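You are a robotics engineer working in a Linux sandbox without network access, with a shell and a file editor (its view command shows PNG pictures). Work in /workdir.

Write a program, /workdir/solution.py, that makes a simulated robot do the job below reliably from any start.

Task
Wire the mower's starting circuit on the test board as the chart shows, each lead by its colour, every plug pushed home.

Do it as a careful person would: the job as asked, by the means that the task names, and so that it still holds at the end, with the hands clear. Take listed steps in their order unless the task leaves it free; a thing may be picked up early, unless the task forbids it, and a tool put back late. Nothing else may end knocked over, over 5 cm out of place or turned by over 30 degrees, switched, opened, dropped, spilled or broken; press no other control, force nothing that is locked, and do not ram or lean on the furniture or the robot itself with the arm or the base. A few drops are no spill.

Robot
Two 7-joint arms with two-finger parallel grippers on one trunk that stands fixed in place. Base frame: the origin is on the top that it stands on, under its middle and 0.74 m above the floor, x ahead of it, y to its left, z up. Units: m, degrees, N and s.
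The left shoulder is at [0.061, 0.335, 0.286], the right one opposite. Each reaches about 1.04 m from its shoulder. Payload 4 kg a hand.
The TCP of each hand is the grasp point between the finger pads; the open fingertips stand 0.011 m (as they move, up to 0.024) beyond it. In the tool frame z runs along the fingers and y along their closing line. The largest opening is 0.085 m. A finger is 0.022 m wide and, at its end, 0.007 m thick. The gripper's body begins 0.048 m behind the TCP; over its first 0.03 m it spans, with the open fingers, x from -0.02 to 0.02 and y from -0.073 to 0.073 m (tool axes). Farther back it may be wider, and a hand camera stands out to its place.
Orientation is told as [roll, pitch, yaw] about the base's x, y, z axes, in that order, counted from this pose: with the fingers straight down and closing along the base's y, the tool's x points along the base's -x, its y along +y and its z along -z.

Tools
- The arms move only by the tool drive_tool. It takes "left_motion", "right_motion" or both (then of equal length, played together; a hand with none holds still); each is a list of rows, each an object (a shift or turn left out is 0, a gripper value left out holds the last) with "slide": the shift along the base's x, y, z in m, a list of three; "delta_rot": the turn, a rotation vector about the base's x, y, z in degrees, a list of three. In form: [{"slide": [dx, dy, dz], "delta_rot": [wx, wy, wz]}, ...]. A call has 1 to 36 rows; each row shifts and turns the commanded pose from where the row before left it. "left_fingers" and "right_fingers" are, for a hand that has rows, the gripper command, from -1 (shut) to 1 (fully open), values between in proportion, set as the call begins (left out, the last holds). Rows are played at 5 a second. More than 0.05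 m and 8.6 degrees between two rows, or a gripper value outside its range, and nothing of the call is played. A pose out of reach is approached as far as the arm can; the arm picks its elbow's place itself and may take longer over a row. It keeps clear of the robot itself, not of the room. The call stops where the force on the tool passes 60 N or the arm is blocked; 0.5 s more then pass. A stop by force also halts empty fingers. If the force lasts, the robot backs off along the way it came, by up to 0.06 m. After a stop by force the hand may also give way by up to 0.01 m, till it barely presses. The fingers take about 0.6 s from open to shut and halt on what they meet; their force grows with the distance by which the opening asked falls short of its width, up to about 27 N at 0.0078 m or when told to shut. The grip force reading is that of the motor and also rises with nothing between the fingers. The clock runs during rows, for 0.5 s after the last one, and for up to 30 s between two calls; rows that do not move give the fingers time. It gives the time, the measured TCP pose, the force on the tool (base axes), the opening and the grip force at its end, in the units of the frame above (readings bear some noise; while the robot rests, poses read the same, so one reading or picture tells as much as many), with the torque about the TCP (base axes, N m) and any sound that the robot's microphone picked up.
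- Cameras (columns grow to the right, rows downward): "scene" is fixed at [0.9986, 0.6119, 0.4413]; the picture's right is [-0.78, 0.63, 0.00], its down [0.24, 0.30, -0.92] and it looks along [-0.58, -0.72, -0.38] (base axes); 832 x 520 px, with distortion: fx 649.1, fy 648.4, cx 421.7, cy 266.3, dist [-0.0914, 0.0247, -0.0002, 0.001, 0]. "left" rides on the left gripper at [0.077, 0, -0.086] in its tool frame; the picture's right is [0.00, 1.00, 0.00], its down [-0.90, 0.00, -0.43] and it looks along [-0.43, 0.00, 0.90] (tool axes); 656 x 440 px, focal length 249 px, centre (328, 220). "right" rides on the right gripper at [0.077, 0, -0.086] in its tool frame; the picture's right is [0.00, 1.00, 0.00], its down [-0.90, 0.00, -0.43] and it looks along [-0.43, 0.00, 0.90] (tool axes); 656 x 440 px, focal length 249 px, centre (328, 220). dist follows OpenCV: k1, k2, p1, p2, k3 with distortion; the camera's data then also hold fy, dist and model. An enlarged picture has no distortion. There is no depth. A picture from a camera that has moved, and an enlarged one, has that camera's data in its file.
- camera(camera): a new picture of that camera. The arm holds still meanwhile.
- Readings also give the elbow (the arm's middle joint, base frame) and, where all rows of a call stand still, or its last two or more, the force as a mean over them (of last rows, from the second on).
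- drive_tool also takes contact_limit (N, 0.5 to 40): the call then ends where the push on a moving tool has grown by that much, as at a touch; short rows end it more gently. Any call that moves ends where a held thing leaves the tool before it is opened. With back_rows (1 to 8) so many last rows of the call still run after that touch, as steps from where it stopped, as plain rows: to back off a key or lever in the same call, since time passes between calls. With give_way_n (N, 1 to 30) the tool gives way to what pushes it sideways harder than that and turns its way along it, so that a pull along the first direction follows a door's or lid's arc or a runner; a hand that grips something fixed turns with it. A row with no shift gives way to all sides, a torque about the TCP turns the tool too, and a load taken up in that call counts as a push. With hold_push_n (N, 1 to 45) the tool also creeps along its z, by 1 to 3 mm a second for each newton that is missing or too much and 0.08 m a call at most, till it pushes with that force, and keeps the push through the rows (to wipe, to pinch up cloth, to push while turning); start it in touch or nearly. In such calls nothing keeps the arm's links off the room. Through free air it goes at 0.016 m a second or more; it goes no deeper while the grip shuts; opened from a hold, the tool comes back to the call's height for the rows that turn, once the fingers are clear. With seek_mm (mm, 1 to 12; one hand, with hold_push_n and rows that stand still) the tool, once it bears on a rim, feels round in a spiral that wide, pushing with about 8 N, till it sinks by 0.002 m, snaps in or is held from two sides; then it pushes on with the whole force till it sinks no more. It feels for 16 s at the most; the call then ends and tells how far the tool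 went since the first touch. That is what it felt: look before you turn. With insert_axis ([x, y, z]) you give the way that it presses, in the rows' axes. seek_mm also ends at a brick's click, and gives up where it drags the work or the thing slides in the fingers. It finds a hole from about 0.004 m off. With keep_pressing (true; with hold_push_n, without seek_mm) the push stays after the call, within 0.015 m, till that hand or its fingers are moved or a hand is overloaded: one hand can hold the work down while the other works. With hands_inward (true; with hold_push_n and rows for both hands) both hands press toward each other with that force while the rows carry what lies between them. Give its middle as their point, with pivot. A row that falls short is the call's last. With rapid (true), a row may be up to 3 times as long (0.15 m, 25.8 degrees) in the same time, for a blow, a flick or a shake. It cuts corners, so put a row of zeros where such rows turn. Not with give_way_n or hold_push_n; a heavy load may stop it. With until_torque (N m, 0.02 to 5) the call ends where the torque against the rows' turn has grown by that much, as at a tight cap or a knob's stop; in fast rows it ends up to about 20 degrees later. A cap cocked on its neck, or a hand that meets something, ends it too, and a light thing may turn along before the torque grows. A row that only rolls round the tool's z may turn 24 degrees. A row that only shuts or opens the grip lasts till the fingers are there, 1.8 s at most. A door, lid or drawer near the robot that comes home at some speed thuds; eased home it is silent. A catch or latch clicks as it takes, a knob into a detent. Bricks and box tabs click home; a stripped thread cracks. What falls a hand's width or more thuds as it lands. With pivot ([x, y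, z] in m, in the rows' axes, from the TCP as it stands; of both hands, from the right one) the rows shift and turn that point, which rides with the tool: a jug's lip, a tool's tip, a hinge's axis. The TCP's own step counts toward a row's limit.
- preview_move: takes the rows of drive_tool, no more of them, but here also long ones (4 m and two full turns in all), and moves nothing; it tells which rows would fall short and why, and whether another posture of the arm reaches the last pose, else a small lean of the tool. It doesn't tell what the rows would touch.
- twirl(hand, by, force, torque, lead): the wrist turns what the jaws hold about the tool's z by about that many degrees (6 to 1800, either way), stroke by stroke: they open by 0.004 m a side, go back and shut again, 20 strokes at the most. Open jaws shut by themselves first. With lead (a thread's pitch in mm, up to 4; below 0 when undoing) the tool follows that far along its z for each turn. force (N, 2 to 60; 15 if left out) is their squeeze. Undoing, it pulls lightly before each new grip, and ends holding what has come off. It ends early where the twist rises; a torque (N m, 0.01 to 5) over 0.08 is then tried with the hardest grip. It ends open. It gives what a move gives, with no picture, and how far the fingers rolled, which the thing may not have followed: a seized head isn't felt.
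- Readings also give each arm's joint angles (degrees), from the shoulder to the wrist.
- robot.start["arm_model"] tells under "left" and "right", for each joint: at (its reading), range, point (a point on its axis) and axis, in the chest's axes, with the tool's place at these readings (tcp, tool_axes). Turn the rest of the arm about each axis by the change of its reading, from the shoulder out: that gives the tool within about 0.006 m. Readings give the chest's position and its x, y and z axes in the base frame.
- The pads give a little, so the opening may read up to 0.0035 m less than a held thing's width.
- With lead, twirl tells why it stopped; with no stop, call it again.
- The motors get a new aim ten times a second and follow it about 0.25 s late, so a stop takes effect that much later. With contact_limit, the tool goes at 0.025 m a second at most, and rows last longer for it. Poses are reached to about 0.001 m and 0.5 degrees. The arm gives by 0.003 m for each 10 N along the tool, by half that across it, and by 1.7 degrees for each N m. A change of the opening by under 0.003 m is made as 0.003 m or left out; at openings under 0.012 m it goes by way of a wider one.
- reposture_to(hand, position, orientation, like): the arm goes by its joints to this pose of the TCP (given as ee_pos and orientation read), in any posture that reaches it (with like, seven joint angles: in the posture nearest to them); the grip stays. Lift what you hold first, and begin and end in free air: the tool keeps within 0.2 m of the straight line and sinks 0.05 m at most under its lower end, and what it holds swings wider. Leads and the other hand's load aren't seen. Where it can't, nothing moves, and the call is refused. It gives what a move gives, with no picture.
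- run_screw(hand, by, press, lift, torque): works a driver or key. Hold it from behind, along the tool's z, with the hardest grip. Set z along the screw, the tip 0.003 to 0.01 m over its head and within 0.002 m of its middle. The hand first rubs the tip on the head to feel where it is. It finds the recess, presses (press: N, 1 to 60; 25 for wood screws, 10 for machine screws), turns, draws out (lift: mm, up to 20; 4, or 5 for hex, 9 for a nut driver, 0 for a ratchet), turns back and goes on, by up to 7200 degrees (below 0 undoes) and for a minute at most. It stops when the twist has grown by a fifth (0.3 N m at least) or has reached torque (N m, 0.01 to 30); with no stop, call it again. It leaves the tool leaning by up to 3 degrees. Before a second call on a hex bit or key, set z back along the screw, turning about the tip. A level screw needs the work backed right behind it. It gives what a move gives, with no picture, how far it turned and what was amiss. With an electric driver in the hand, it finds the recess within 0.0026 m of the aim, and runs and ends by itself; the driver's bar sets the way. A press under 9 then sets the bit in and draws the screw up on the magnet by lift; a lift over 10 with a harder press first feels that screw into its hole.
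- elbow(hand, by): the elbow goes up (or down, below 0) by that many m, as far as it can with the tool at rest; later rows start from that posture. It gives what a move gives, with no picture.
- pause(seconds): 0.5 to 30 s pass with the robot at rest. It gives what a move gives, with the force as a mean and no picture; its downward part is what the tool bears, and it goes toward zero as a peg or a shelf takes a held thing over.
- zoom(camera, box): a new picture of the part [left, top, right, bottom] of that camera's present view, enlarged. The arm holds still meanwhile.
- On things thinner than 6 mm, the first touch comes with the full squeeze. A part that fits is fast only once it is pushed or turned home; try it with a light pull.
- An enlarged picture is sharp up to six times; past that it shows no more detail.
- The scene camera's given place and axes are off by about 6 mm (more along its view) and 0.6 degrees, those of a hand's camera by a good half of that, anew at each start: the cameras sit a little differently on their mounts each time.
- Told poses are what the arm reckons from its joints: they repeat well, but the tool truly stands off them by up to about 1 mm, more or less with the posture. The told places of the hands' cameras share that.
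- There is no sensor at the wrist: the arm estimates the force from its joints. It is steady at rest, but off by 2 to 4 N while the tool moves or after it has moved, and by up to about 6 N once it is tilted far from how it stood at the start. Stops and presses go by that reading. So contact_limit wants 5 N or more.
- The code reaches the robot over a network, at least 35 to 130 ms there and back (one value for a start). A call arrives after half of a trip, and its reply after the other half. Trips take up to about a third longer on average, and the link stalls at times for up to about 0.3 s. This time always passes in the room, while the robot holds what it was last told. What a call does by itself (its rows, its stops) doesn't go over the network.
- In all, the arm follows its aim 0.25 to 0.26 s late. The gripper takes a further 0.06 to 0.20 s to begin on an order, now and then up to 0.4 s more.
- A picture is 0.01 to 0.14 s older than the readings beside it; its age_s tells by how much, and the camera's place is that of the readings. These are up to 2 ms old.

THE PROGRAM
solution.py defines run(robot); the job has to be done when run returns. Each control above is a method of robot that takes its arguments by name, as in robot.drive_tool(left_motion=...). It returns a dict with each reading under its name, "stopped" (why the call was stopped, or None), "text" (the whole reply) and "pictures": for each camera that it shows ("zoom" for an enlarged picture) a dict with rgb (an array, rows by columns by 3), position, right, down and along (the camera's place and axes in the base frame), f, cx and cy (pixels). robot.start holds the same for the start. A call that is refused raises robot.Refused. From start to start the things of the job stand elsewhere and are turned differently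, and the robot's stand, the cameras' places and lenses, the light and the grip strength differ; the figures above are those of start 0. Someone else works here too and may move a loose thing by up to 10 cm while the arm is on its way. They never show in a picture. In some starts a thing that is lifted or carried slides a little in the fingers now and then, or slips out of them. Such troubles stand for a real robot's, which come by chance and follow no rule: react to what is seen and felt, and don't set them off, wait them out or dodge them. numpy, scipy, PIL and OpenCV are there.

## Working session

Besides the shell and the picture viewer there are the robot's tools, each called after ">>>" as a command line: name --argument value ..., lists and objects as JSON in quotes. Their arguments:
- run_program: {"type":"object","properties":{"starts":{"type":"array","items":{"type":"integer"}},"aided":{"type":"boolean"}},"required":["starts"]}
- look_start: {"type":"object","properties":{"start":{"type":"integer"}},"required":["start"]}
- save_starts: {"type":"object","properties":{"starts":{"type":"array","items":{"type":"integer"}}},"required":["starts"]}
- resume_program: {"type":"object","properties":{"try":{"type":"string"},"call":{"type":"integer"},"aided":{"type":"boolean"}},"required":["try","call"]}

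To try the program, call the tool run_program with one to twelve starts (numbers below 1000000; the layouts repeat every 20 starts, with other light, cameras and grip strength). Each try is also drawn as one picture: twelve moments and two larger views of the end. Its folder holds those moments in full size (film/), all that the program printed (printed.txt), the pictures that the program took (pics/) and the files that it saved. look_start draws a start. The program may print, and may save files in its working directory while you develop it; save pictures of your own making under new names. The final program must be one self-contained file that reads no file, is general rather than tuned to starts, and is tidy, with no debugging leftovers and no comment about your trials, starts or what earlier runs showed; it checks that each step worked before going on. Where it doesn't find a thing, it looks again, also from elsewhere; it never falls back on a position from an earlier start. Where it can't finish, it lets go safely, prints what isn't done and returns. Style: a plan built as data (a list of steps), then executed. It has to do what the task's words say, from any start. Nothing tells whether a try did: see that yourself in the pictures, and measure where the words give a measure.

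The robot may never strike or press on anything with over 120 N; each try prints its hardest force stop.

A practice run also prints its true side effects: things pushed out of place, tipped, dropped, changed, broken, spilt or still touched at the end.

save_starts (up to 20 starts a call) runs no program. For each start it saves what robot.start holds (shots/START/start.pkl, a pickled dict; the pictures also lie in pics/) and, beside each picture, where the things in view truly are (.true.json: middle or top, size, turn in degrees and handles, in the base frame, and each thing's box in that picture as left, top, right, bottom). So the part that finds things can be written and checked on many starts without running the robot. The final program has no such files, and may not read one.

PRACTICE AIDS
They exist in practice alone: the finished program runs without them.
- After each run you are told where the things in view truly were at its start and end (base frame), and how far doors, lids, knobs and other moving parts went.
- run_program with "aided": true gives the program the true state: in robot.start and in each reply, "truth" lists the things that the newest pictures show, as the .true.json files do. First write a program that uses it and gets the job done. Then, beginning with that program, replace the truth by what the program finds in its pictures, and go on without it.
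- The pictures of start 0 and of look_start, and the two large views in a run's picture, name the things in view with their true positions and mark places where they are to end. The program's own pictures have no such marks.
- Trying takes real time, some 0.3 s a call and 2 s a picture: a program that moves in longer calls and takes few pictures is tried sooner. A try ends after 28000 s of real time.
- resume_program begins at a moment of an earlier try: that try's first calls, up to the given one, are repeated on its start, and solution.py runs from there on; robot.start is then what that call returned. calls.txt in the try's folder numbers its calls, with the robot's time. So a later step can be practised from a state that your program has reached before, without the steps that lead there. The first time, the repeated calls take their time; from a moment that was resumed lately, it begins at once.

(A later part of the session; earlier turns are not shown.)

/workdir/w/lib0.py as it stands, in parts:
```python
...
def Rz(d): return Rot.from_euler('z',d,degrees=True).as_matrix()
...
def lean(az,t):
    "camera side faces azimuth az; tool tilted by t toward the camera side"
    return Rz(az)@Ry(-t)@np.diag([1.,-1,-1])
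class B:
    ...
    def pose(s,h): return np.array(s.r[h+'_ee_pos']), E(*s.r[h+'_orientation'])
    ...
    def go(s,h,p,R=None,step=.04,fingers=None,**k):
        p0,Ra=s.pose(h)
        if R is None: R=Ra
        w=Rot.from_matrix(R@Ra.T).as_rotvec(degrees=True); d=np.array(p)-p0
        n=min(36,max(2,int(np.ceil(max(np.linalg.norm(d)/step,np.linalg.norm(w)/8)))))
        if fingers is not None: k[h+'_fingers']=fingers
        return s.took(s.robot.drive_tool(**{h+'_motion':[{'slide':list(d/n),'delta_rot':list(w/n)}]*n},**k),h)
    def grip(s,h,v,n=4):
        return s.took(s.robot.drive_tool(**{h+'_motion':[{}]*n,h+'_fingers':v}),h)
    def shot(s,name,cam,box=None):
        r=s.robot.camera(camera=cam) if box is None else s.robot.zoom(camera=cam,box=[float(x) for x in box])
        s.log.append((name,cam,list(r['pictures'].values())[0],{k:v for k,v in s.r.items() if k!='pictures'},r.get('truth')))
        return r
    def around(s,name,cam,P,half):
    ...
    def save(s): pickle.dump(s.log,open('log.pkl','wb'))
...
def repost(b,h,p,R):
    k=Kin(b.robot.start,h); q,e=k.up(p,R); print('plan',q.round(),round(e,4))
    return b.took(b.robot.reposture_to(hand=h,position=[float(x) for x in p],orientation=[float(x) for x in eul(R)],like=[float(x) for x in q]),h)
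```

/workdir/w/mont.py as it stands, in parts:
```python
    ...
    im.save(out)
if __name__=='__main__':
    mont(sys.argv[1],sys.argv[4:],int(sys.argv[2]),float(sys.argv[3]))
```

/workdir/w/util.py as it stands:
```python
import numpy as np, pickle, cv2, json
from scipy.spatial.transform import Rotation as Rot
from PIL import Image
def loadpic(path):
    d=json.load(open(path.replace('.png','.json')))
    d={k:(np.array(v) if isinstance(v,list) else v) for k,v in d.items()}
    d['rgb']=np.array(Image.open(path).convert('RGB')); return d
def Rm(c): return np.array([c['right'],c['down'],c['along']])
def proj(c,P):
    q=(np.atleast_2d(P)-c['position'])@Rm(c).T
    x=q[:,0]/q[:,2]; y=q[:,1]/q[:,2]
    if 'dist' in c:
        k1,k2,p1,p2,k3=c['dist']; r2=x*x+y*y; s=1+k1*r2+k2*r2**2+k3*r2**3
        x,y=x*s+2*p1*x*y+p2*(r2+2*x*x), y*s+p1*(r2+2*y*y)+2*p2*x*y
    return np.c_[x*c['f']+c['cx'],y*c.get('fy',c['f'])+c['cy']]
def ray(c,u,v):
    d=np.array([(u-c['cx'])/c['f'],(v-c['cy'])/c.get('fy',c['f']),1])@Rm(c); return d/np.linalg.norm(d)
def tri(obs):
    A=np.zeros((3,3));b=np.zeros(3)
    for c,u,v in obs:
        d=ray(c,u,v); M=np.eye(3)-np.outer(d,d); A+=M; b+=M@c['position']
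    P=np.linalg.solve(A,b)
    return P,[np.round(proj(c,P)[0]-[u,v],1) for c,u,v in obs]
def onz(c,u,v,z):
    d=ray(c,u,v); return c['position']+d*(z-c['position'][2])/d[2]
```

View /workdir/w/a.png

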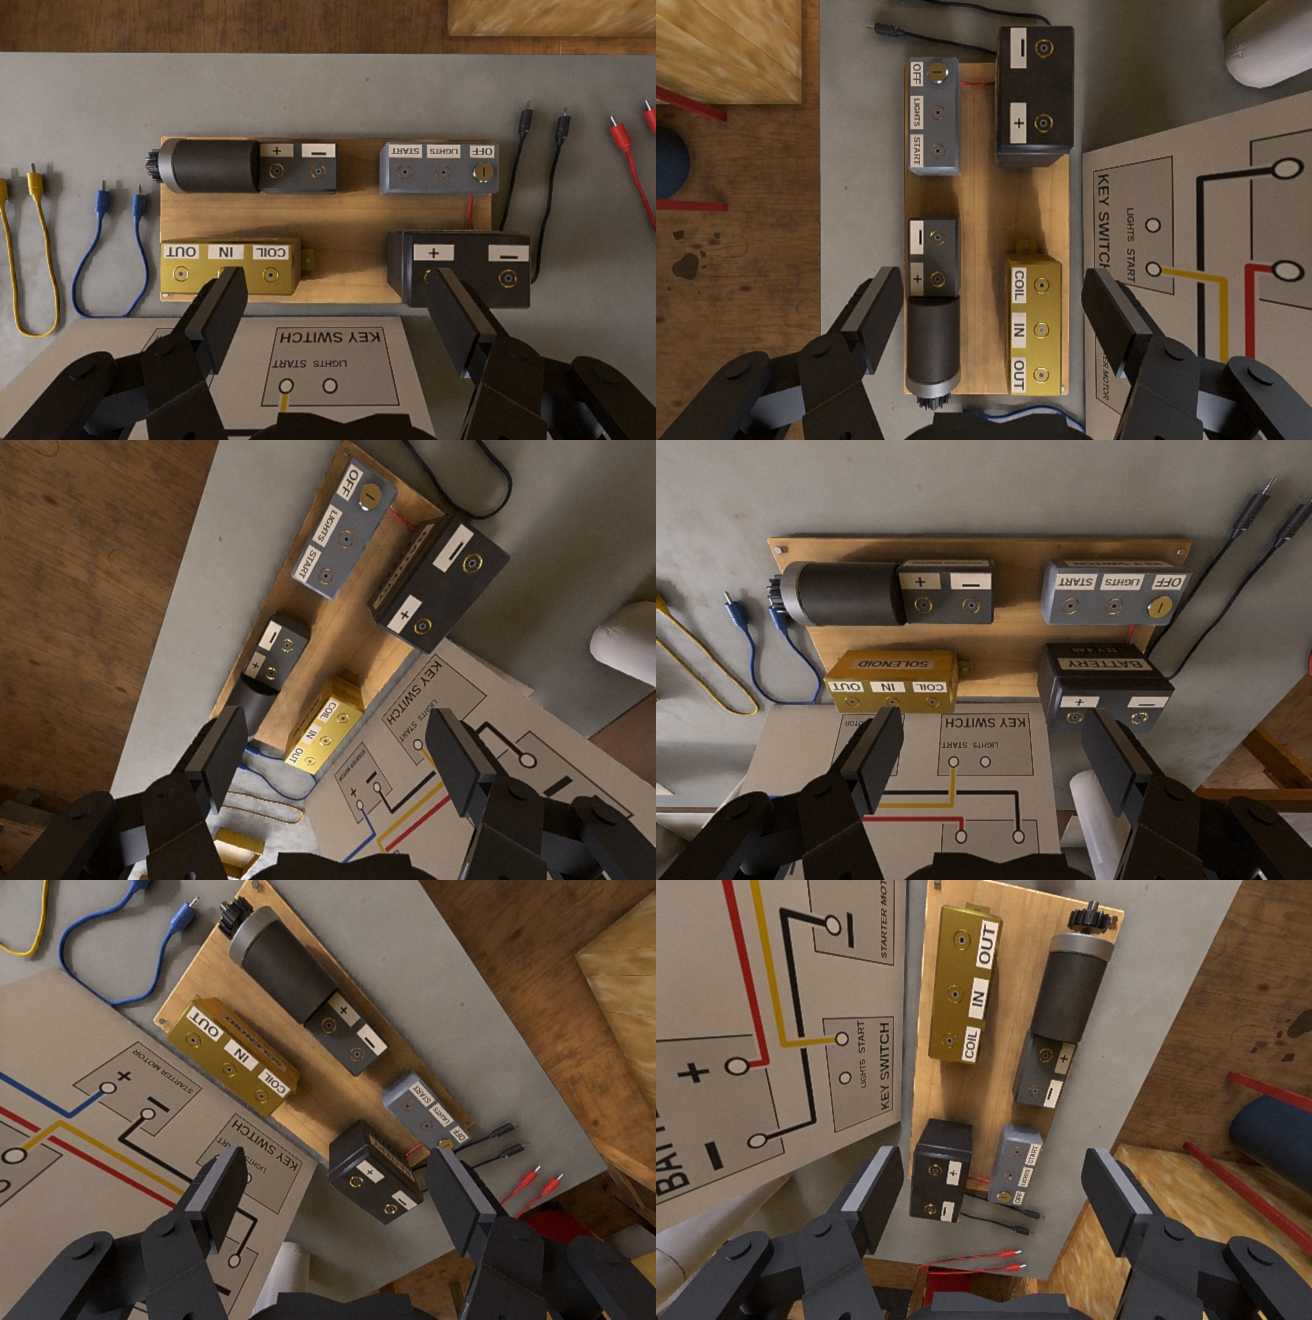

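View /workdir/w/b.png

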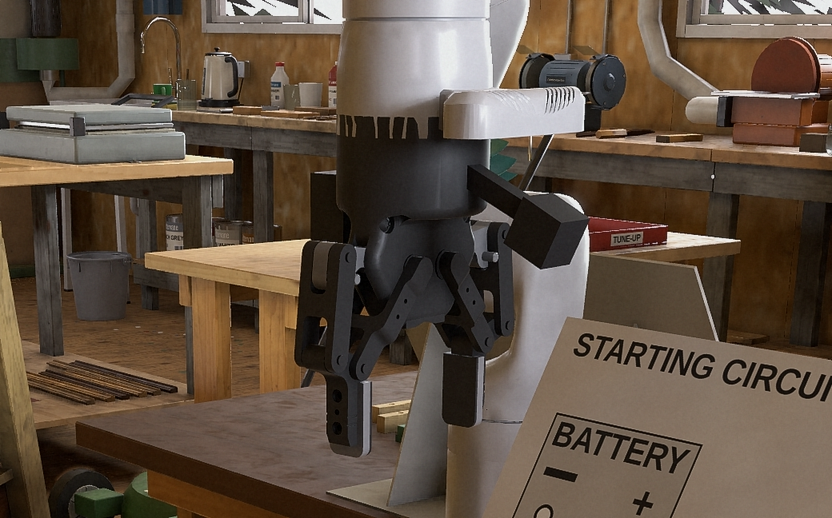

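```bash
cd /workdir; cat w/lib0.py > solution.py; cat >> solution.py <<'EOF'
def plugs(r): return [(t['name'],t['centre'],t['yaw'],t['tilt']) for t in r['truth'] if 'black plug' in t['name']]
def run(robot):
    b=B(robot); h='right'
    try:
        repost(b,'left',[.5,.45,.3],lean(0,0))
        repost(b,h,[.57,-.3,.2],lean(0,0))
        for g in(-1,-.7,-.4):
            b.grip(h,g,5)
            b.go(h,[.57,-.3,.032])
            b.go(h,[.57,-.3,.01],step=.002,contact_limit=5)
            b.go(h,[.57,-.3,.04])
        b.go(h,[.57,-.3,.08],lean(-9,45))
        b.grip(h,-.7,5)
        b.go(h,[.57,-.3,.032])
        b.go(h,[.57,-.3,.01],step=.002,contact_limit=5)
        b.around('touch','scene',b.pose(h)[0],150)
        b.go(h,[.57,-.3,.06],fingers=-.3)
        c=np.array([.535,-.403,.006]); az=-9; p=Rz(az)@[1,0,0]; R=lean(az,45)
        low=c+p*(.011-.019); low[2]=.001
        T=low-R@[-.011,0,.024]
        b.go(h,T+[0,0,.04],R)
        b.shot('pre',h)
        b.go(h,T+[0,0,.001],R,step=.01)
        b.shot('at',h)
        b.grip(h,-1,5)
        b.around('held',h,c,70)
        b.go(h,T+[0,0,.12],R,step=.02)
        print(plugs(b.around('held',h,c+[0,0,.12],70)))
        S=np.array([.3613,-.2641,.101]); tip=R.T@(c+.025*p-T); print('tip',tip)
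        R2=lean(0,-45)
        b.go(h,[.5,-.35,.2],lean(0,0),step=.03)
        b.go(h,S+[0,0,.04]-R2@tip,R2,step=.03)
        b.go(h,S+[0,0,.01]-R2@tip,R2,step=.01)
        print(plugs(b.shot('hover',h)))
        b.around('hoverz',h,S,70)
        b.around('hovers','scene',S,70)
        b.shot('s','scene')
    finally: b.save()
EOF
cat > w/show.py <<'EOF'
import sys,pickle,numpy as np,cv2
from PIL import Image
def sheet(ims,cols,out,scale=1):
    ims=[cv2.resize(i,None,fx=scale,fy=scale,interpolation=cv2.INTER_AREA) for i in ims]
    w=max(i.shape[1] for i in ims);h=max(i.shape[0] for i in ims); rows=(len(ims)+cols-1)//cols
    o=np.zeros((rows*h,cols*w,3),np.uint8)
    for k,i in enumerate(ims): o[k//cols*h:k//cols*h+i.shape[0],k%cols*w:k%cols*w+i.shape[1]]=i
    Image.fromarray(o).save(out)
if __name__=='__main__':
    L=pickle.load(open(sys.argv[1]+'/log.pkl','rb'))
    idx=[int(x) for x in sys.argv[4:]] or range(len(L))
    ims=[]
    for i in idx:
        im=L[i][2]['rgb'].copy(); cv2.putText(im,f'{i} {L[i][0]}',(5,18),0,.6,(0,255,0),1); ims.append(im)
    sheet(ims,int(sys.argv[2]),'w/a.png',float(sys.argv[3]))
EOF
```

```text
(no output)
```

>>> run_program --starts '[0]' --aided true

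```text
start 0: the program ran to its end; ended at 55 s after 35 calls; force stops 0; side effects: tb black lead a is still touched; picture: runs/005_start0/film.png
truly, at the start (base frame, m): red lead middle [0.424, -0.547, 0.001]; red plug middle [0.546, -0.518, 0.006], turned 115.0 degrees; red plug middle [0.526, -0.475, 0.006], turned 115.0 degrees; blue lead middle [0.338, 0.18, 0.003]; blue plug middle [0.432, 0.141, 0.006], turned 84.0 degrees; blue plug middle [0.437, 0.189, 0.006], turned 84.0 degrees; black lead middle [0.418, -0.359, 0.003]; black plug middle [0.535, -0.403, 0.006], turned 81.0 degrees; black plug middle [0.543, -0.355, 0.006], turned 81.0 degrees; yellow lead middle [0.338, 0.284, 0.003]; yellow plug middle [0.458, 0.276, 0.006], turned 98.0 degrees; yellow plug middle [0.452, 0.324, 0.006], turned 98.0 degrees; wiring chart middle [0.189, 0.011, 0.133], turned 91.0 degrees
truly, at the end (base frame, m): red lead middle [0.424, -0.547, 0.001]; red plug middle [0.546, -0.518, 0.006], turned 115.0 degrees; red plug middle [0.526, -0.475, 0.006], turned 115.0 degrees; blue lead middle [0.338, 0.18, 0.003]; blue plug middle [0.432, 0.141, 0.006], turned 84.0 degrees; blue plug middle [0.437, 0.189, 0.006], turned 84.0 degrees; black lead middle [0.342, -0.287, 0.071]; black plug middle [0.361, -0.264, 0.135], turned 96.0 degrees; black plug middle [0.496, -0.325, 0.006], turned -109.0 degrees; yellow lead middle [0.338, 0.284, 0.003]; yellow plug middle [0.458, 0.276, 0.006], turned 98.0 degrees; yellow plug middle [0.452, 0.324, 0.006], turned 98.0 degrees; rusty rewind spring middle [0.532, 0.49, 0.006], turned 90.0 degrees; yellow scrap tray middle [0.342, 0.46, 0.014], turned 90.0 degrees; wiring chart middle [0.189, 0.011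, 0.133], turned 91.0 degrees
ne {"right joints allow a turn about the tool's z of": [270.0, -310.0]}
40.1 right [0.5707, -0.301, 0.0321] [0.0, 44.4, 170.9] F [2.0, 1.1, 3.4] op 0.0129 0.0 q [25.2, 49.0, 18.2, 134.2, -7.5, -42.5, -19.9] stopped in row 3 (right hand): the force on the tool changed by as much as was asked; the commanded pose now lies on the row's line, as far along as the tool got {"right joints allow a turn about the tool's z of": [270.0, -310.0], 'stopped in row 3 (right hand)': "the force on the tool changed by as much as was asked; the commanded pose now lies on the row's line, as far along as the tool got"}
41.2 right [0.5687, -0.2997, 0.0598] [-0.3, 44.9, 170.7] F [0.1, 1.8, -0.6] op 0.03 0.1 q [26.2, 44.1, 19.1, 135.2, -7.8, -39.4, -18.5] None {"right joints allow a turn about the tool's z of": [270.0, -320.0]}
42.8 right [0.5184, -0.4, 0.0655] [0.1, 45.0, 171.3] F [-0.8, 1.0, 0.8] op 0.03 0.1 q [0.4, 42.6, 12.6, 145.0, 7.7, -52.5, -10.6] None {"right joints allow a turn about the tool's z of": [280.0, -190.0]}
44.3 right [0.5184, -0.4008, 0.0272] [0.0, 44.9, 170.7] F [-1.0, 1.4, 2.0] op 0.03 0.1 q [-0.6, 51.4, 10.7, 144.4, 5.2, -60.5, -9.8] None {"right joints allow a turn about the tool's z of": [290.0, -220.0]}
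46.8 right [0.5181, -0.4006, 0.0269] [0.0, 44.9, 170.7] F [-1.3, 1.2, 1.9] op 0.0119 27.0 q [-0.6, 51.4, 10.7, 144.4, 5.2, -60.4, -9.8] None {"right joints allow a turn about the tool's z of": [290.0, -220.0]}
48.8 right [0.5186, -0.4002, 0.1467] [0.1, 45.1, 171.3] F [0.1, 0.6, 0.0] op 0.0119 26.9 q [-3.2, 23.8, 7.3, 142.6, 5.5, -31.5, -5.9] None {"right joints allow a turn about the tool's z of": [270.0, -270.0]}
[('black plug', [0.536, -0.403, 0.126], 81.0, 90), ('black plug', [0.546, -0.348, 0.006], 88.0, 90)]
tip [0.0159 0.     0.0438]
51.2 right [0.4993, -0.3506, 0.1997] [0.1, 0.0, 180.0] F [-0.9, 0.5, 2.0] op 0.0119 27.2 q [-9.5, 24.4, -9.5, 96.7, 4.7, 59.3, -1.6] None {"right joints allow a turn about the tool's z of": [240.0, -230.0]}
53.0 right [0.3816, -0.2637, 0.1834] [0.1, -45.1, 179.9] F [2.4, -0.9, 1.4] op 0.0119 26.5 q [1.1, 44.7, -10.2, 82.2, -0.8, 98.1, -11.1] None {"right joints allow a turn about the tool's z of": [210.0, -240.0]}
54.4 right [0.3808, -0.2643, 0.1517] [0.1, -45.1, 179.9] F [2.4, 0.3, 0.5] op 0.0119 27.0 q [1.2, 47.2, -9.9, 83.8, -0.5, 93.9, -10.8] None {"right joints allow a turn about the tool's z of": [220.0, -240.0]}
[('black plug', [0.36, -0.264, 0.135], 96.0, 2), ('black plug', [0.496, -0.325, 0.006], -109.0, 89)]
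```

```bash
cd /workdir; cut -c1-170 runs/005_start0/printed.txt | head -24; python3 w/show.py runs/005_start0 3 .75
```

```text
plan [-15.  21.  -0.  82.   0.  77.  15.] 0.0
7.1 left [0.4999, 0.4505, 0.2999] [0.0, -0.1, 179.8] F [1.1, -1.3, 0.6] op 0.0851 0.1 q [-15.4, 20.9, 0.2, 81.8, 0.0, 77.4, 15.7] None {}
plan [ 3. 32.  0. 82. -0. 65. -3.] 0.0
14.8 right [0.5706, -0.2997, 0.1999] [0.0, -0.2, 180.0] F [0.4, -1.1, 1.2] op 0.0851 0.0 q [3.6, 32.6, 0.6, 82.1, -0.4, 65.6, -3.0] None {}
17.0 right [0.5706, -0.2998, 0.1996] [0.0, -0.2, 179.9] F [0.3, -1.1, 1.1] op 0.0 21.4 q [3.6, 32.6, 0.7, 82.1, -0.4, 65.6, -3.0] None {"right joints allow a turn about t
18.6 right [0.5695, -0.2999, 0.0325] [0.0, 0.0, 180.0] F [0.2, -0.1, 1.6] op 0.0 21.2 q [3.5, 46.0, 0.5, 92.7, -0.6, 41.3, -2.8] None {"right joints allow a turn about th
20.6 right [0.5692, -0.2996, 0.0238] [0.0, 0.0, 180.0] F [-0.3, -0.3, 2.9] op 0.0 21.3 q [3.6, 46.9, 0.5, 92.9, -0.6, 40.2, -2.8] stopped in row 7 (right hand): the force
21.6 right [0.5706, -0.3004, 0.0399] [0.0, 0.1, 179.9] F [0.0, 0.1, 1.1] op 0.0 21.7 q [3.5, 45.3, 0.5, 92.3, -0.6, 42.3, -2.8] None {"right joints allow a turn about the
23.6 right [0.5707, -0.3003, 0.0399] [0.0, 0.1, 180.0] F [0.1, 0.0, 1.2] op 0.0129 0.0 q [3.5, 45.3, 0.5, 92.3, -0.6, 42.3, -2.8] None {"right joints allow a turn about t
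24.6 right [0.5696, -0.2997, 0.0322] [0.0, 0.1, 180.0] F [-0.8, -1.3, 2.0] op 0.0129 0.0 q [3.6, 46.0, 0.5, 92.7, -0.6, 41.2, -2.8] None {"right joints allow a turn about
26.8 right [0.5688, -0.2995, 0.0242] [0.0, 0.0, 180.0] F [-0.7, -1.1, 1.0] op 0.0129 0.1 q [3.6, 46.8, 0.5, 93.0, -0.6, 40.2, -2.8] stopped in row 8 (right hand): the for
27.8 right [0.571, -0.3004, 0.0399] [0.0, 0.1, 179.9] F [1.2, -0.7, 0.3] op 0.0129 0.0 q [3.5, 45.3, 0.5, 92.3, -0.6, 42.2, -2.8] None {"right joints allow a turn about t
29.8 right [0.5711, -0.3005, 0.0399] [0.0, 0.1, 180.0] F [1.2, -0.7, 0.3] op 0.0261 0.1 q [3.5, 45.3, 0.5, 92.3, -0.6, 42.3, -2.7] None {"right joints allow a turn about 
30.8 right [0.5696, -0.3, 0.0322] [0.0, 0.1, 180.0] F [0.5, 0.9, 1.2] op 0.0261 0.2 q [3.5, 46.0, 0.5, 92.7, -0.6, 41.1, -2.8] None {"right joints allow a turn about the 
32.9 right [0.5692, -0.2997, 0.024] [0.0, 0.0, 180.0] F [-1.4, -1.0, 1.6] op 0.0261 0.1 q [3.6, 46.9, 0.5, 92.9, -0.6, 40.2, -2.8] stopped in row 7 (right hand): the forc
33.9 right [0.5701, -0.3003, 0.0402] [0.0, 0.1, 180.0] F [0.0, 0.9, 0.6] op 0.0261 0.1 q [3.5, 45.2, 0.5, 92.5, -0.5, 42.2, -2.8] None {"right joints allow a turn about t
36.1 right [0.5701, -0.2991, 0.0797] [-0.3, 45.0, 170.9] F [-1.0, 1.5, 0.4] op 0.0261 0.1 q [27.2, 40.5, 20.5, 135.0, -7.4, -35.6, -17.7] None {"right joints allow a turn
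37.9 right [0.5701, -0.299, 0.0796] [-0.3, 45.0, 170.9] F [-0.9, 1.6, 0.5] op 0.0129 0.0 q [27.2, 40.5, 20.5, 135.0, -7.4, -35.6, -17.7] None {"right joints allow a turn 
38.9 right [0.5705, -0.3011, 0.0328] [-0.4, 44.6, 170.7] F [0.5, 0.1, 5.2] op 0.0129 0.1 q [25.0, 49.0, 18.0, 134.5, -7.1, -43.2, -20.1] None {"right joints allow a turn 
40.1 right [0.5707, -0.301, 0.0321] [0.0, 44.4, 170.9] F [2.0, 1.1, 3.4] op 0.0129 0.0 q [25.2, 49.0, 18.2, 134.2, -7.5, -42.5, -19.9] stopped in row 3 (right hand): the 
41.2 right [0.5687, -0.2997, 0.0598] [-0.3, 44.9, 170.7] F [0.1, 1.8, -0.6] op 0.03 0.1 q [26.2, 44.1, 19.1, 135.2, -7.8, -39.4, -18.5] None {"right joints allow a turn a
42.8 right [0.5184, -0.4, 0.0655] [0.1, 45.0, 171.3] F [-0.8, 1.0, 0.8] op 0.03 0.1 q [0.4, 42.6, 12.6, 145.0, 7.7, -52.5, -10.6] None {"right joints allow a turn about t
44.3 right [0.5184, -0.4008, 0.0272] [0.0, 44.9, 170.7] F [-1.0, 1.4, 2.0] op 0.03 0.1 q [-0.6, 51.4, 10.7, 144.4, 5.2, -60.5, -9.8] None {"right joints allow a turn abou
46.8 right [0.5181, -0.4006, 0.0269] [0.0, 44.9, 170.7] F [-1.3, 1.2, 1.9] op 0.0119 27.0 q [-0.6, 51.4, 10.7, 144.4, 5.2, -60.4, -9.8] None {"right joints allow a turn a
```

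View /workdir/w/a.png

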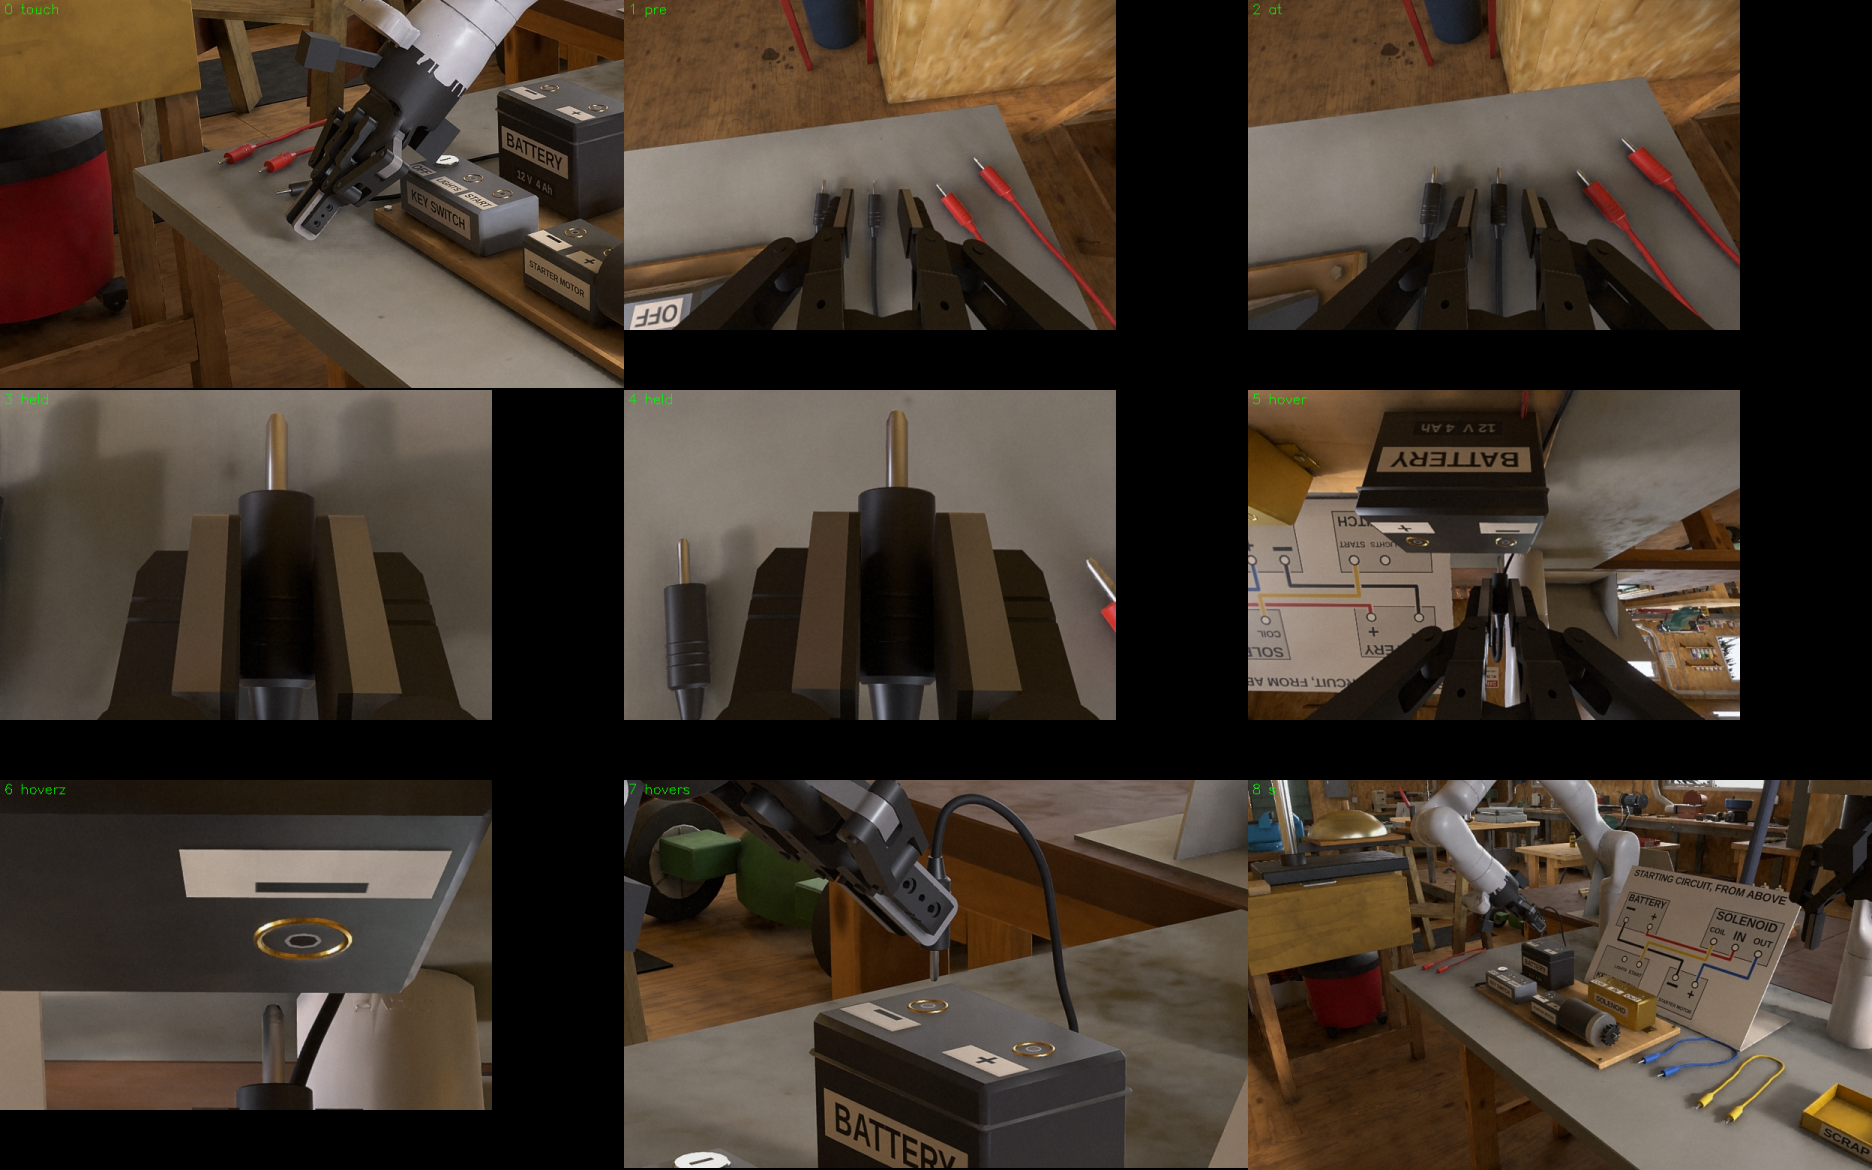

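```bash
cd /workdir; python3 - <<'EOF'
import sys; sys.path.insert(0,'w')
from util import *
from show import sheet
L=pickle.load(open('runs/002_start0/log.pkl','rb'))
D={n:list(p.values())[0] for n,p,r in L}
def rect(c,z,x0,x1,y0,y1,s=5000):
    xs=np.arange(x0,x1,1/s); ys=np.arange(y0,y1,1/s)
    X,Y=np.meshgrid(xs,ys,indexing='ij'); uv=proj(c,np.c_[X.ravel(),Y.ravel(),np.full(X.size,z)])-.5
    im=cv2.remap(c['rgb'],uv[:,0].reshape(X.shape).astype('f4'),uv[:,1].reshape(X.shape).astype('f4'),cv2.INTER_CUBIC)
    for x in np.arange(np.ceil(x0*100),x1*100):
        i=int((x/100-x0)*s); cv2.line(im,(0,i),(im.shape[1],i),(0,255,255),1); cv2.putText(im,str(int(x)),(0,i-2),0,.45,(0,255,0),1)
    for y in np.arange(np.ceil(y0*100),y1*100):
        i=int((y/100-y0)*s); cv2.line(im,(i,0),(i,im.shape[0]),(0,255,255),1); cv2.putText(im,str(int(y)),(i+2,12),0,.45,(0,255,0),1)
    return im
c=D['v1']
sheet([rect(D['z0'],.101,.32,.42,-.30,-.14),rect(c,.077,.32,.42,-.08,.09),rect(D['v0'],.056,.43,.52,-.30,-.14),rect(c,.058,.43,.52,-.12,.11,4000),rect(D['v3'],.012,.3,.55,-.33,.12,2000)],2,'w/a.png')
EOF
```

```text
(no output)
```

View /workdir/w/a.png

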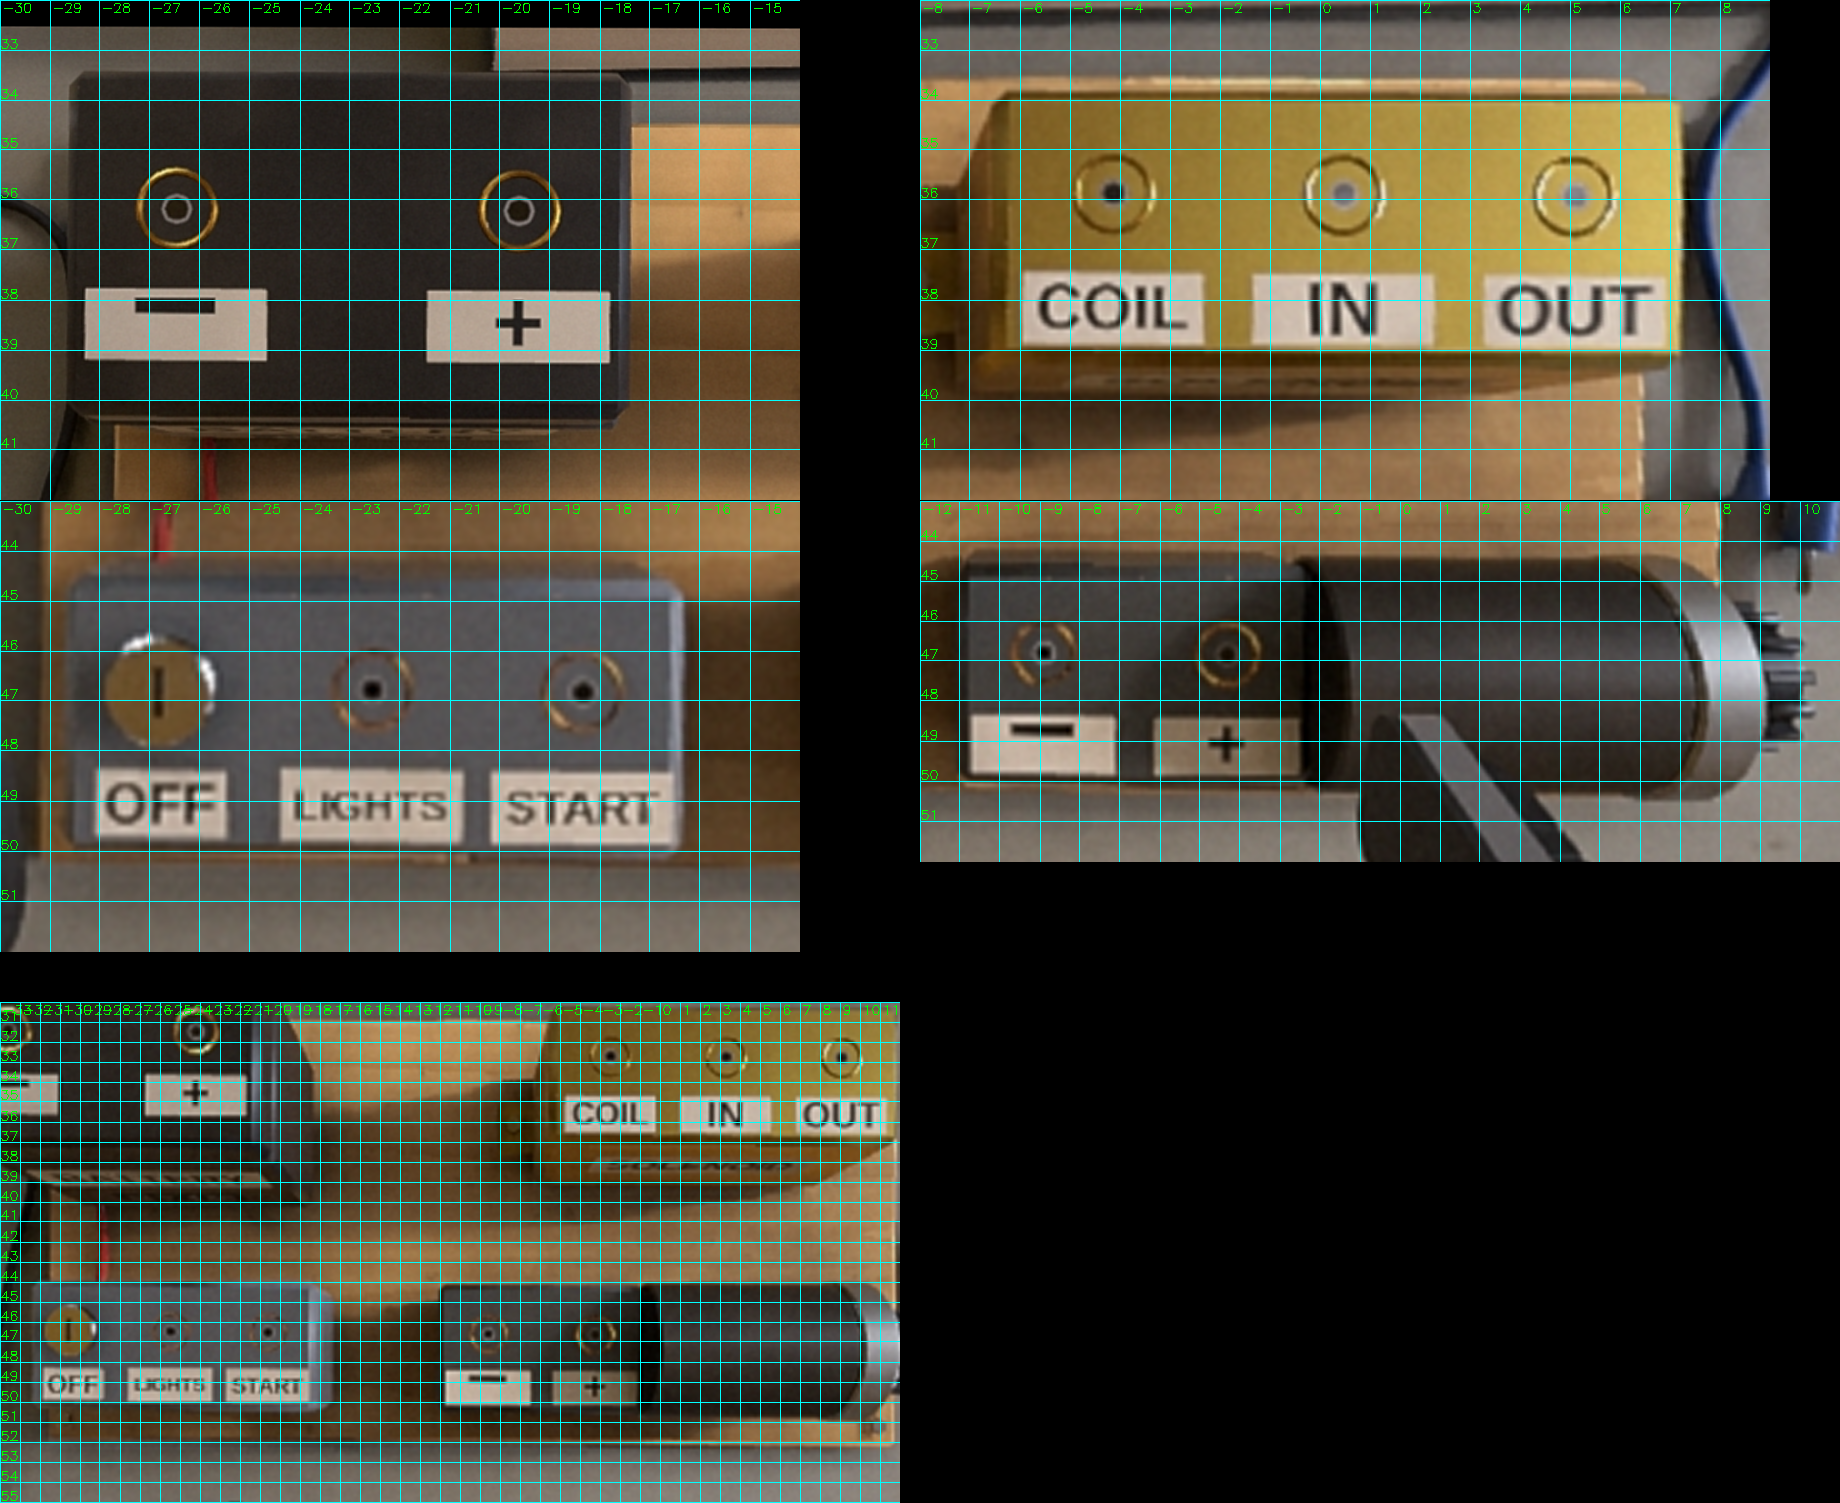

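```bash
cd /workdir; cat > w/ba.py <<'EOF'
import sys; sys.path.insert(0,'w')
from util import *
from show import sheet
from scipy.optimize import least_squares
from scipy.ndimage import map_coordinates
np.set_printoptions(precision=4,suppress=True,linewidth=200)
R0=np.diag([-1.,1,-1])
def E(r,p,y): return Rot.from_euler('xyz',[r,p,y],degrees=True).as_matrix()@R0
views=[]
for n,p,r in pickle.load(open('runs/002_start0/log.pkl','rb')):
    if n[0] in 'vz' and n[1]!='5': views.append((n[1],list(p.values())[0],r))
for n,cam,c,r,t in pickle.load(open('runs/004_start0/log.pkl','rb')):
    if cam=='right': views.append((n[0],c,r))
for n,cam,c,r,t in pickle.load(open('runs/005_start0/log.pkl','rb')):
    if n in('hover','hoverz'): views.append(('h',c,r))
groups=sorted(set(v[0] for v in views))
names='B- B+ COIL IN OUT OFF LIGHTS START M- M+'.split()
face=np.array([0,0,1,1,1,2,2,2,3,3])
S0=np.array([(-.058,-.165),(-.058,-.097),(-.061,.059),(-.061,.105),(-.061,.151),(.048,-.168),(.048,-.126),(.048,-.084),(.048,.011),(.048,.057)])+[.42,-.1]
Z0=np.array([.101,.077,.056,.058])
# edge samples: label, (a,b) in half sizes, normal
ES=[]
for l in range(10):
    for s in(-1,1):
        for t in np.linspace(-.85,.85,8): ES.append((l,s,t,s,0))
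        for t in np.linspace(-.6,.6,4): ES.append((l,t,s,0,s))
ES=np.array(ES); L=ES[:,0].astype(int)
def unpack(x): return x[:20].reshape(10,2),x[20:24],x[24:27],x[27:33],x[33],x[34:].reshape(-1,6)
def pts(x):
    S,Z,hs,m,yaw,pv=unpack(x)
    d=np.c_[ES[:,1]*hs[0],ES[:,2]*np.where(L==5,hs[2],hs[1])]@np.array([[np.cos(yaw),np.sin(yaw)],[-np.sin(yaw),np.cos(yaw)]])
    return np.c_[S[L]+d,Z[face[L]]]
def cam(x,v):
    S,Z,hs,m,yaw,pv=unpack(x); g,c,r=v; m=m+pv[groups.index(g)]
    A=Rm(c); c=dict(c); c['position']=c['position']+m[:3]@A; A=Rot.from_rotvec(m[3:]).as_matrix().T@A
    c['right'],c['down'],c['along']=A; return c
x=np.r_[(S0+[.023,0]).ravel(),Z0,.007,.018,.013,np.zeros(7+6*len(groups))]
x0=x.copy()
def measure(x,v,rng):
    c=cam(x,v); P=pts(x); uv=proj(c,P); N=np.c_[ES[:,3:5],np.zeros(len(ES))]; T=N[:,[1,0,2]]
    t=proj(c,P+1e-3*T)-uv; n=proj(c,P+1e-3*N)-uv; nn=t[:,::-1]*[1,-1]; nn/=np.linalg.norm(nn,axis=1)[:,None]; sc=(nn*n).sum(1); nn*=np.sign(sc)[:,None]; sc=np.abs(sc)
    g=np.log(cv2.GaussianBlur(c['rgb'][...,2].astype('f4'),(0,0),.7)+20)
    g=cv2.GaussianBlur(c['rgb'][...,2].astype('f4'),(0,0),.7)
    k=np.linspace(-1,1,41); r=np.maximum(sc*rng,1.5); off=r[:,None]*k
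    q=uv[:,None]+off[...,None]*nn[:,None]-.5
    f=lambda d: map_coordinates(g,[q[...,1]+d*nn[:,None,1],q[...,0]+d*nn[:,None,0]],order=1,mode='nearest')
    gr=f(-.6)-f(.6); i=gr.argmax(1); a=np.arange(len(i))
    ok=(i>0)&(i<40)&(gr[a,i]>10)&(uv>4).all(1)&(uv<[652,436]).all(1)&((P-c['position'])@c['along']>.03)
    w=np.maximum(gr-.6*gr[a,i][:,None],0)*(np.abs(off-off[a,i][:,None])<1.5); o=(w*off).sum(1)/(w.sum(1)+1e-9)
    return ok,uv+o[:,None]*nn,nn
for it,(rng,vs) in enumerate([(2.5,views[:10]),(1.5,views[:10]),(5,views),(4,views),(3,views),(2,views),(1.5,views),(1,views),(1,views)]):
    M=[measure(x,v,rng) for v in vs]
    def res(x):
        P=pts(x); S,Z,hs,m,yaw,pv=unpack(x)
        o=[((proj(cam(x,v),P[ok])-uv[ok])*nn[ok]).sum(1) for v,(ok,uv,nn) in zip(vs,M)]
        return np.concatenate(o+[m/np.array([.003]*3+[.006]*3),(pv/np.array([.0003]*3+[.0007]*3)).ravel(),(x-x0)[:27]/.01])
    s=least_squares(res,x,loss='cauchy',f_scale=.5*rng,x_scale=1e-3,max_nfev=15); x=s.x
    print(it,len(s.fun),np.median(np.abs(s.fun)),unpack(x)[3])
S,Z,hs,m,yaw,pv=unpack(x)
print(Z,hs,np.degrees(yaw)); print(pv)
Rr=np.array([[np.cos(yaw),np.sin(yaw)],[-np.sin(yaw),np.cos(yaw)]])
print(S[0],(S-S[0])@Rr.T)
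pickle.dump((x,[cam(x,v) for v in views],unpack(x)),open('w/ba.pkl','wb'))
ims=[]
for v in views[-8:]:
    c=cam(x,v); im=c['rgb'].copy()
    for u in proj(c,pts(x)): cv2.circle(im,tuple(int(k) for k in u),1,(0,255,0),-1)
    ims.append(im)
sheet(ims[:3]+ims[-3:],3,'w/a.png')
EOF
python3 w/ba.py
```

```text
0 1917 0.13751972742454857 [ 0.0007 -0.0017  0.003   0.0014 -0.0055 -0.0058]
1 1933 0.13877693128057916 [ 0.0008 -0.0016  0.0031  0.0008 -0.0058 -0.0054]
2 4117 0.24317781415902698 [-0.0003 -0.0008  0.0034  0.0012 -0.0047 -0.0044]
3 4313 0.19970467799148933 [-0.0009 -0.0001  0.0023  0.0015 -0.0058 -0.0057]
4 4360 0.17879862452233922 [-0.0007 -0.0004  0.0029  0.0012 -0.0063 -0.0057]
5 4324 0.16390329550942578 [-0.0009 -0.0005  0.0026  0.001  -0.0061 -0.0055]
6 4293 0.15589123383972842 [-0.0013 -0.0014  0.0038  0.0014 -0.0059 -0.0057]
7 4261 0.14480967846991497 [-0.0012 -0.0012  0.0032  0.0013 -0.0058 -0.0054]
8 4247 0.1443154571413325 [-0.0012 -0.0012  0.0032  0.0013 -0.0058 -0.0053]
[0.0991 0.0732 0.0534 0.0535] [0.0072 0.0181 0.0131] -0.19414962458764162
[[-0.0001  0.      0.0001 -0.     -0.0004  0.    ]
 [ 0.     -0.0001  0.      0.0001  0.     -0.    ]
 [ 0.      0.0004 -0.     -0.0001  0.      0.0001]
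 [-0.0001 -0.0001 -0.0003  0.0002 -0.     -0.0001]
 [ 0.0001  0.      0.0001 -0.0002  0.      0.0001]
 [-0.0025  0.0022 -0.0001 -0.0001  0.0001  0.    ]
 [ 0.008  -0.     -0.0001  0.0024 -0.      0.0001]
 [ 0.0048 -0.      0.0002  0.0001  0.0002  0.0001]
 [-0.0036  0.0018  0.0006  0.     -0.     -0.0006]
 [ 0.      0.0016  0.0007  0.0001 -0.     -0.0002]
 [-0.0014 -0.0022 -0.0012  0.     -0.0001  0.0002]
 [-0.      0.0005 -0.0001 -0.0001  0.     -0.0001]]
[ 0.3842 -0.2672] [[ 0.      0.    ]
 [ 0.      0.068 ]
 [-0.0049  0.2231]
 [-0.0049  0.2691]
 [-0.0049  0.3151]
 [ 0.1055 -0.0029]
 [ 0.1052  0.0391]
 [ 0.1051  0.0811]
 [ 0.1051  0.1761]
 [ 0.1051  0.2221]]
```

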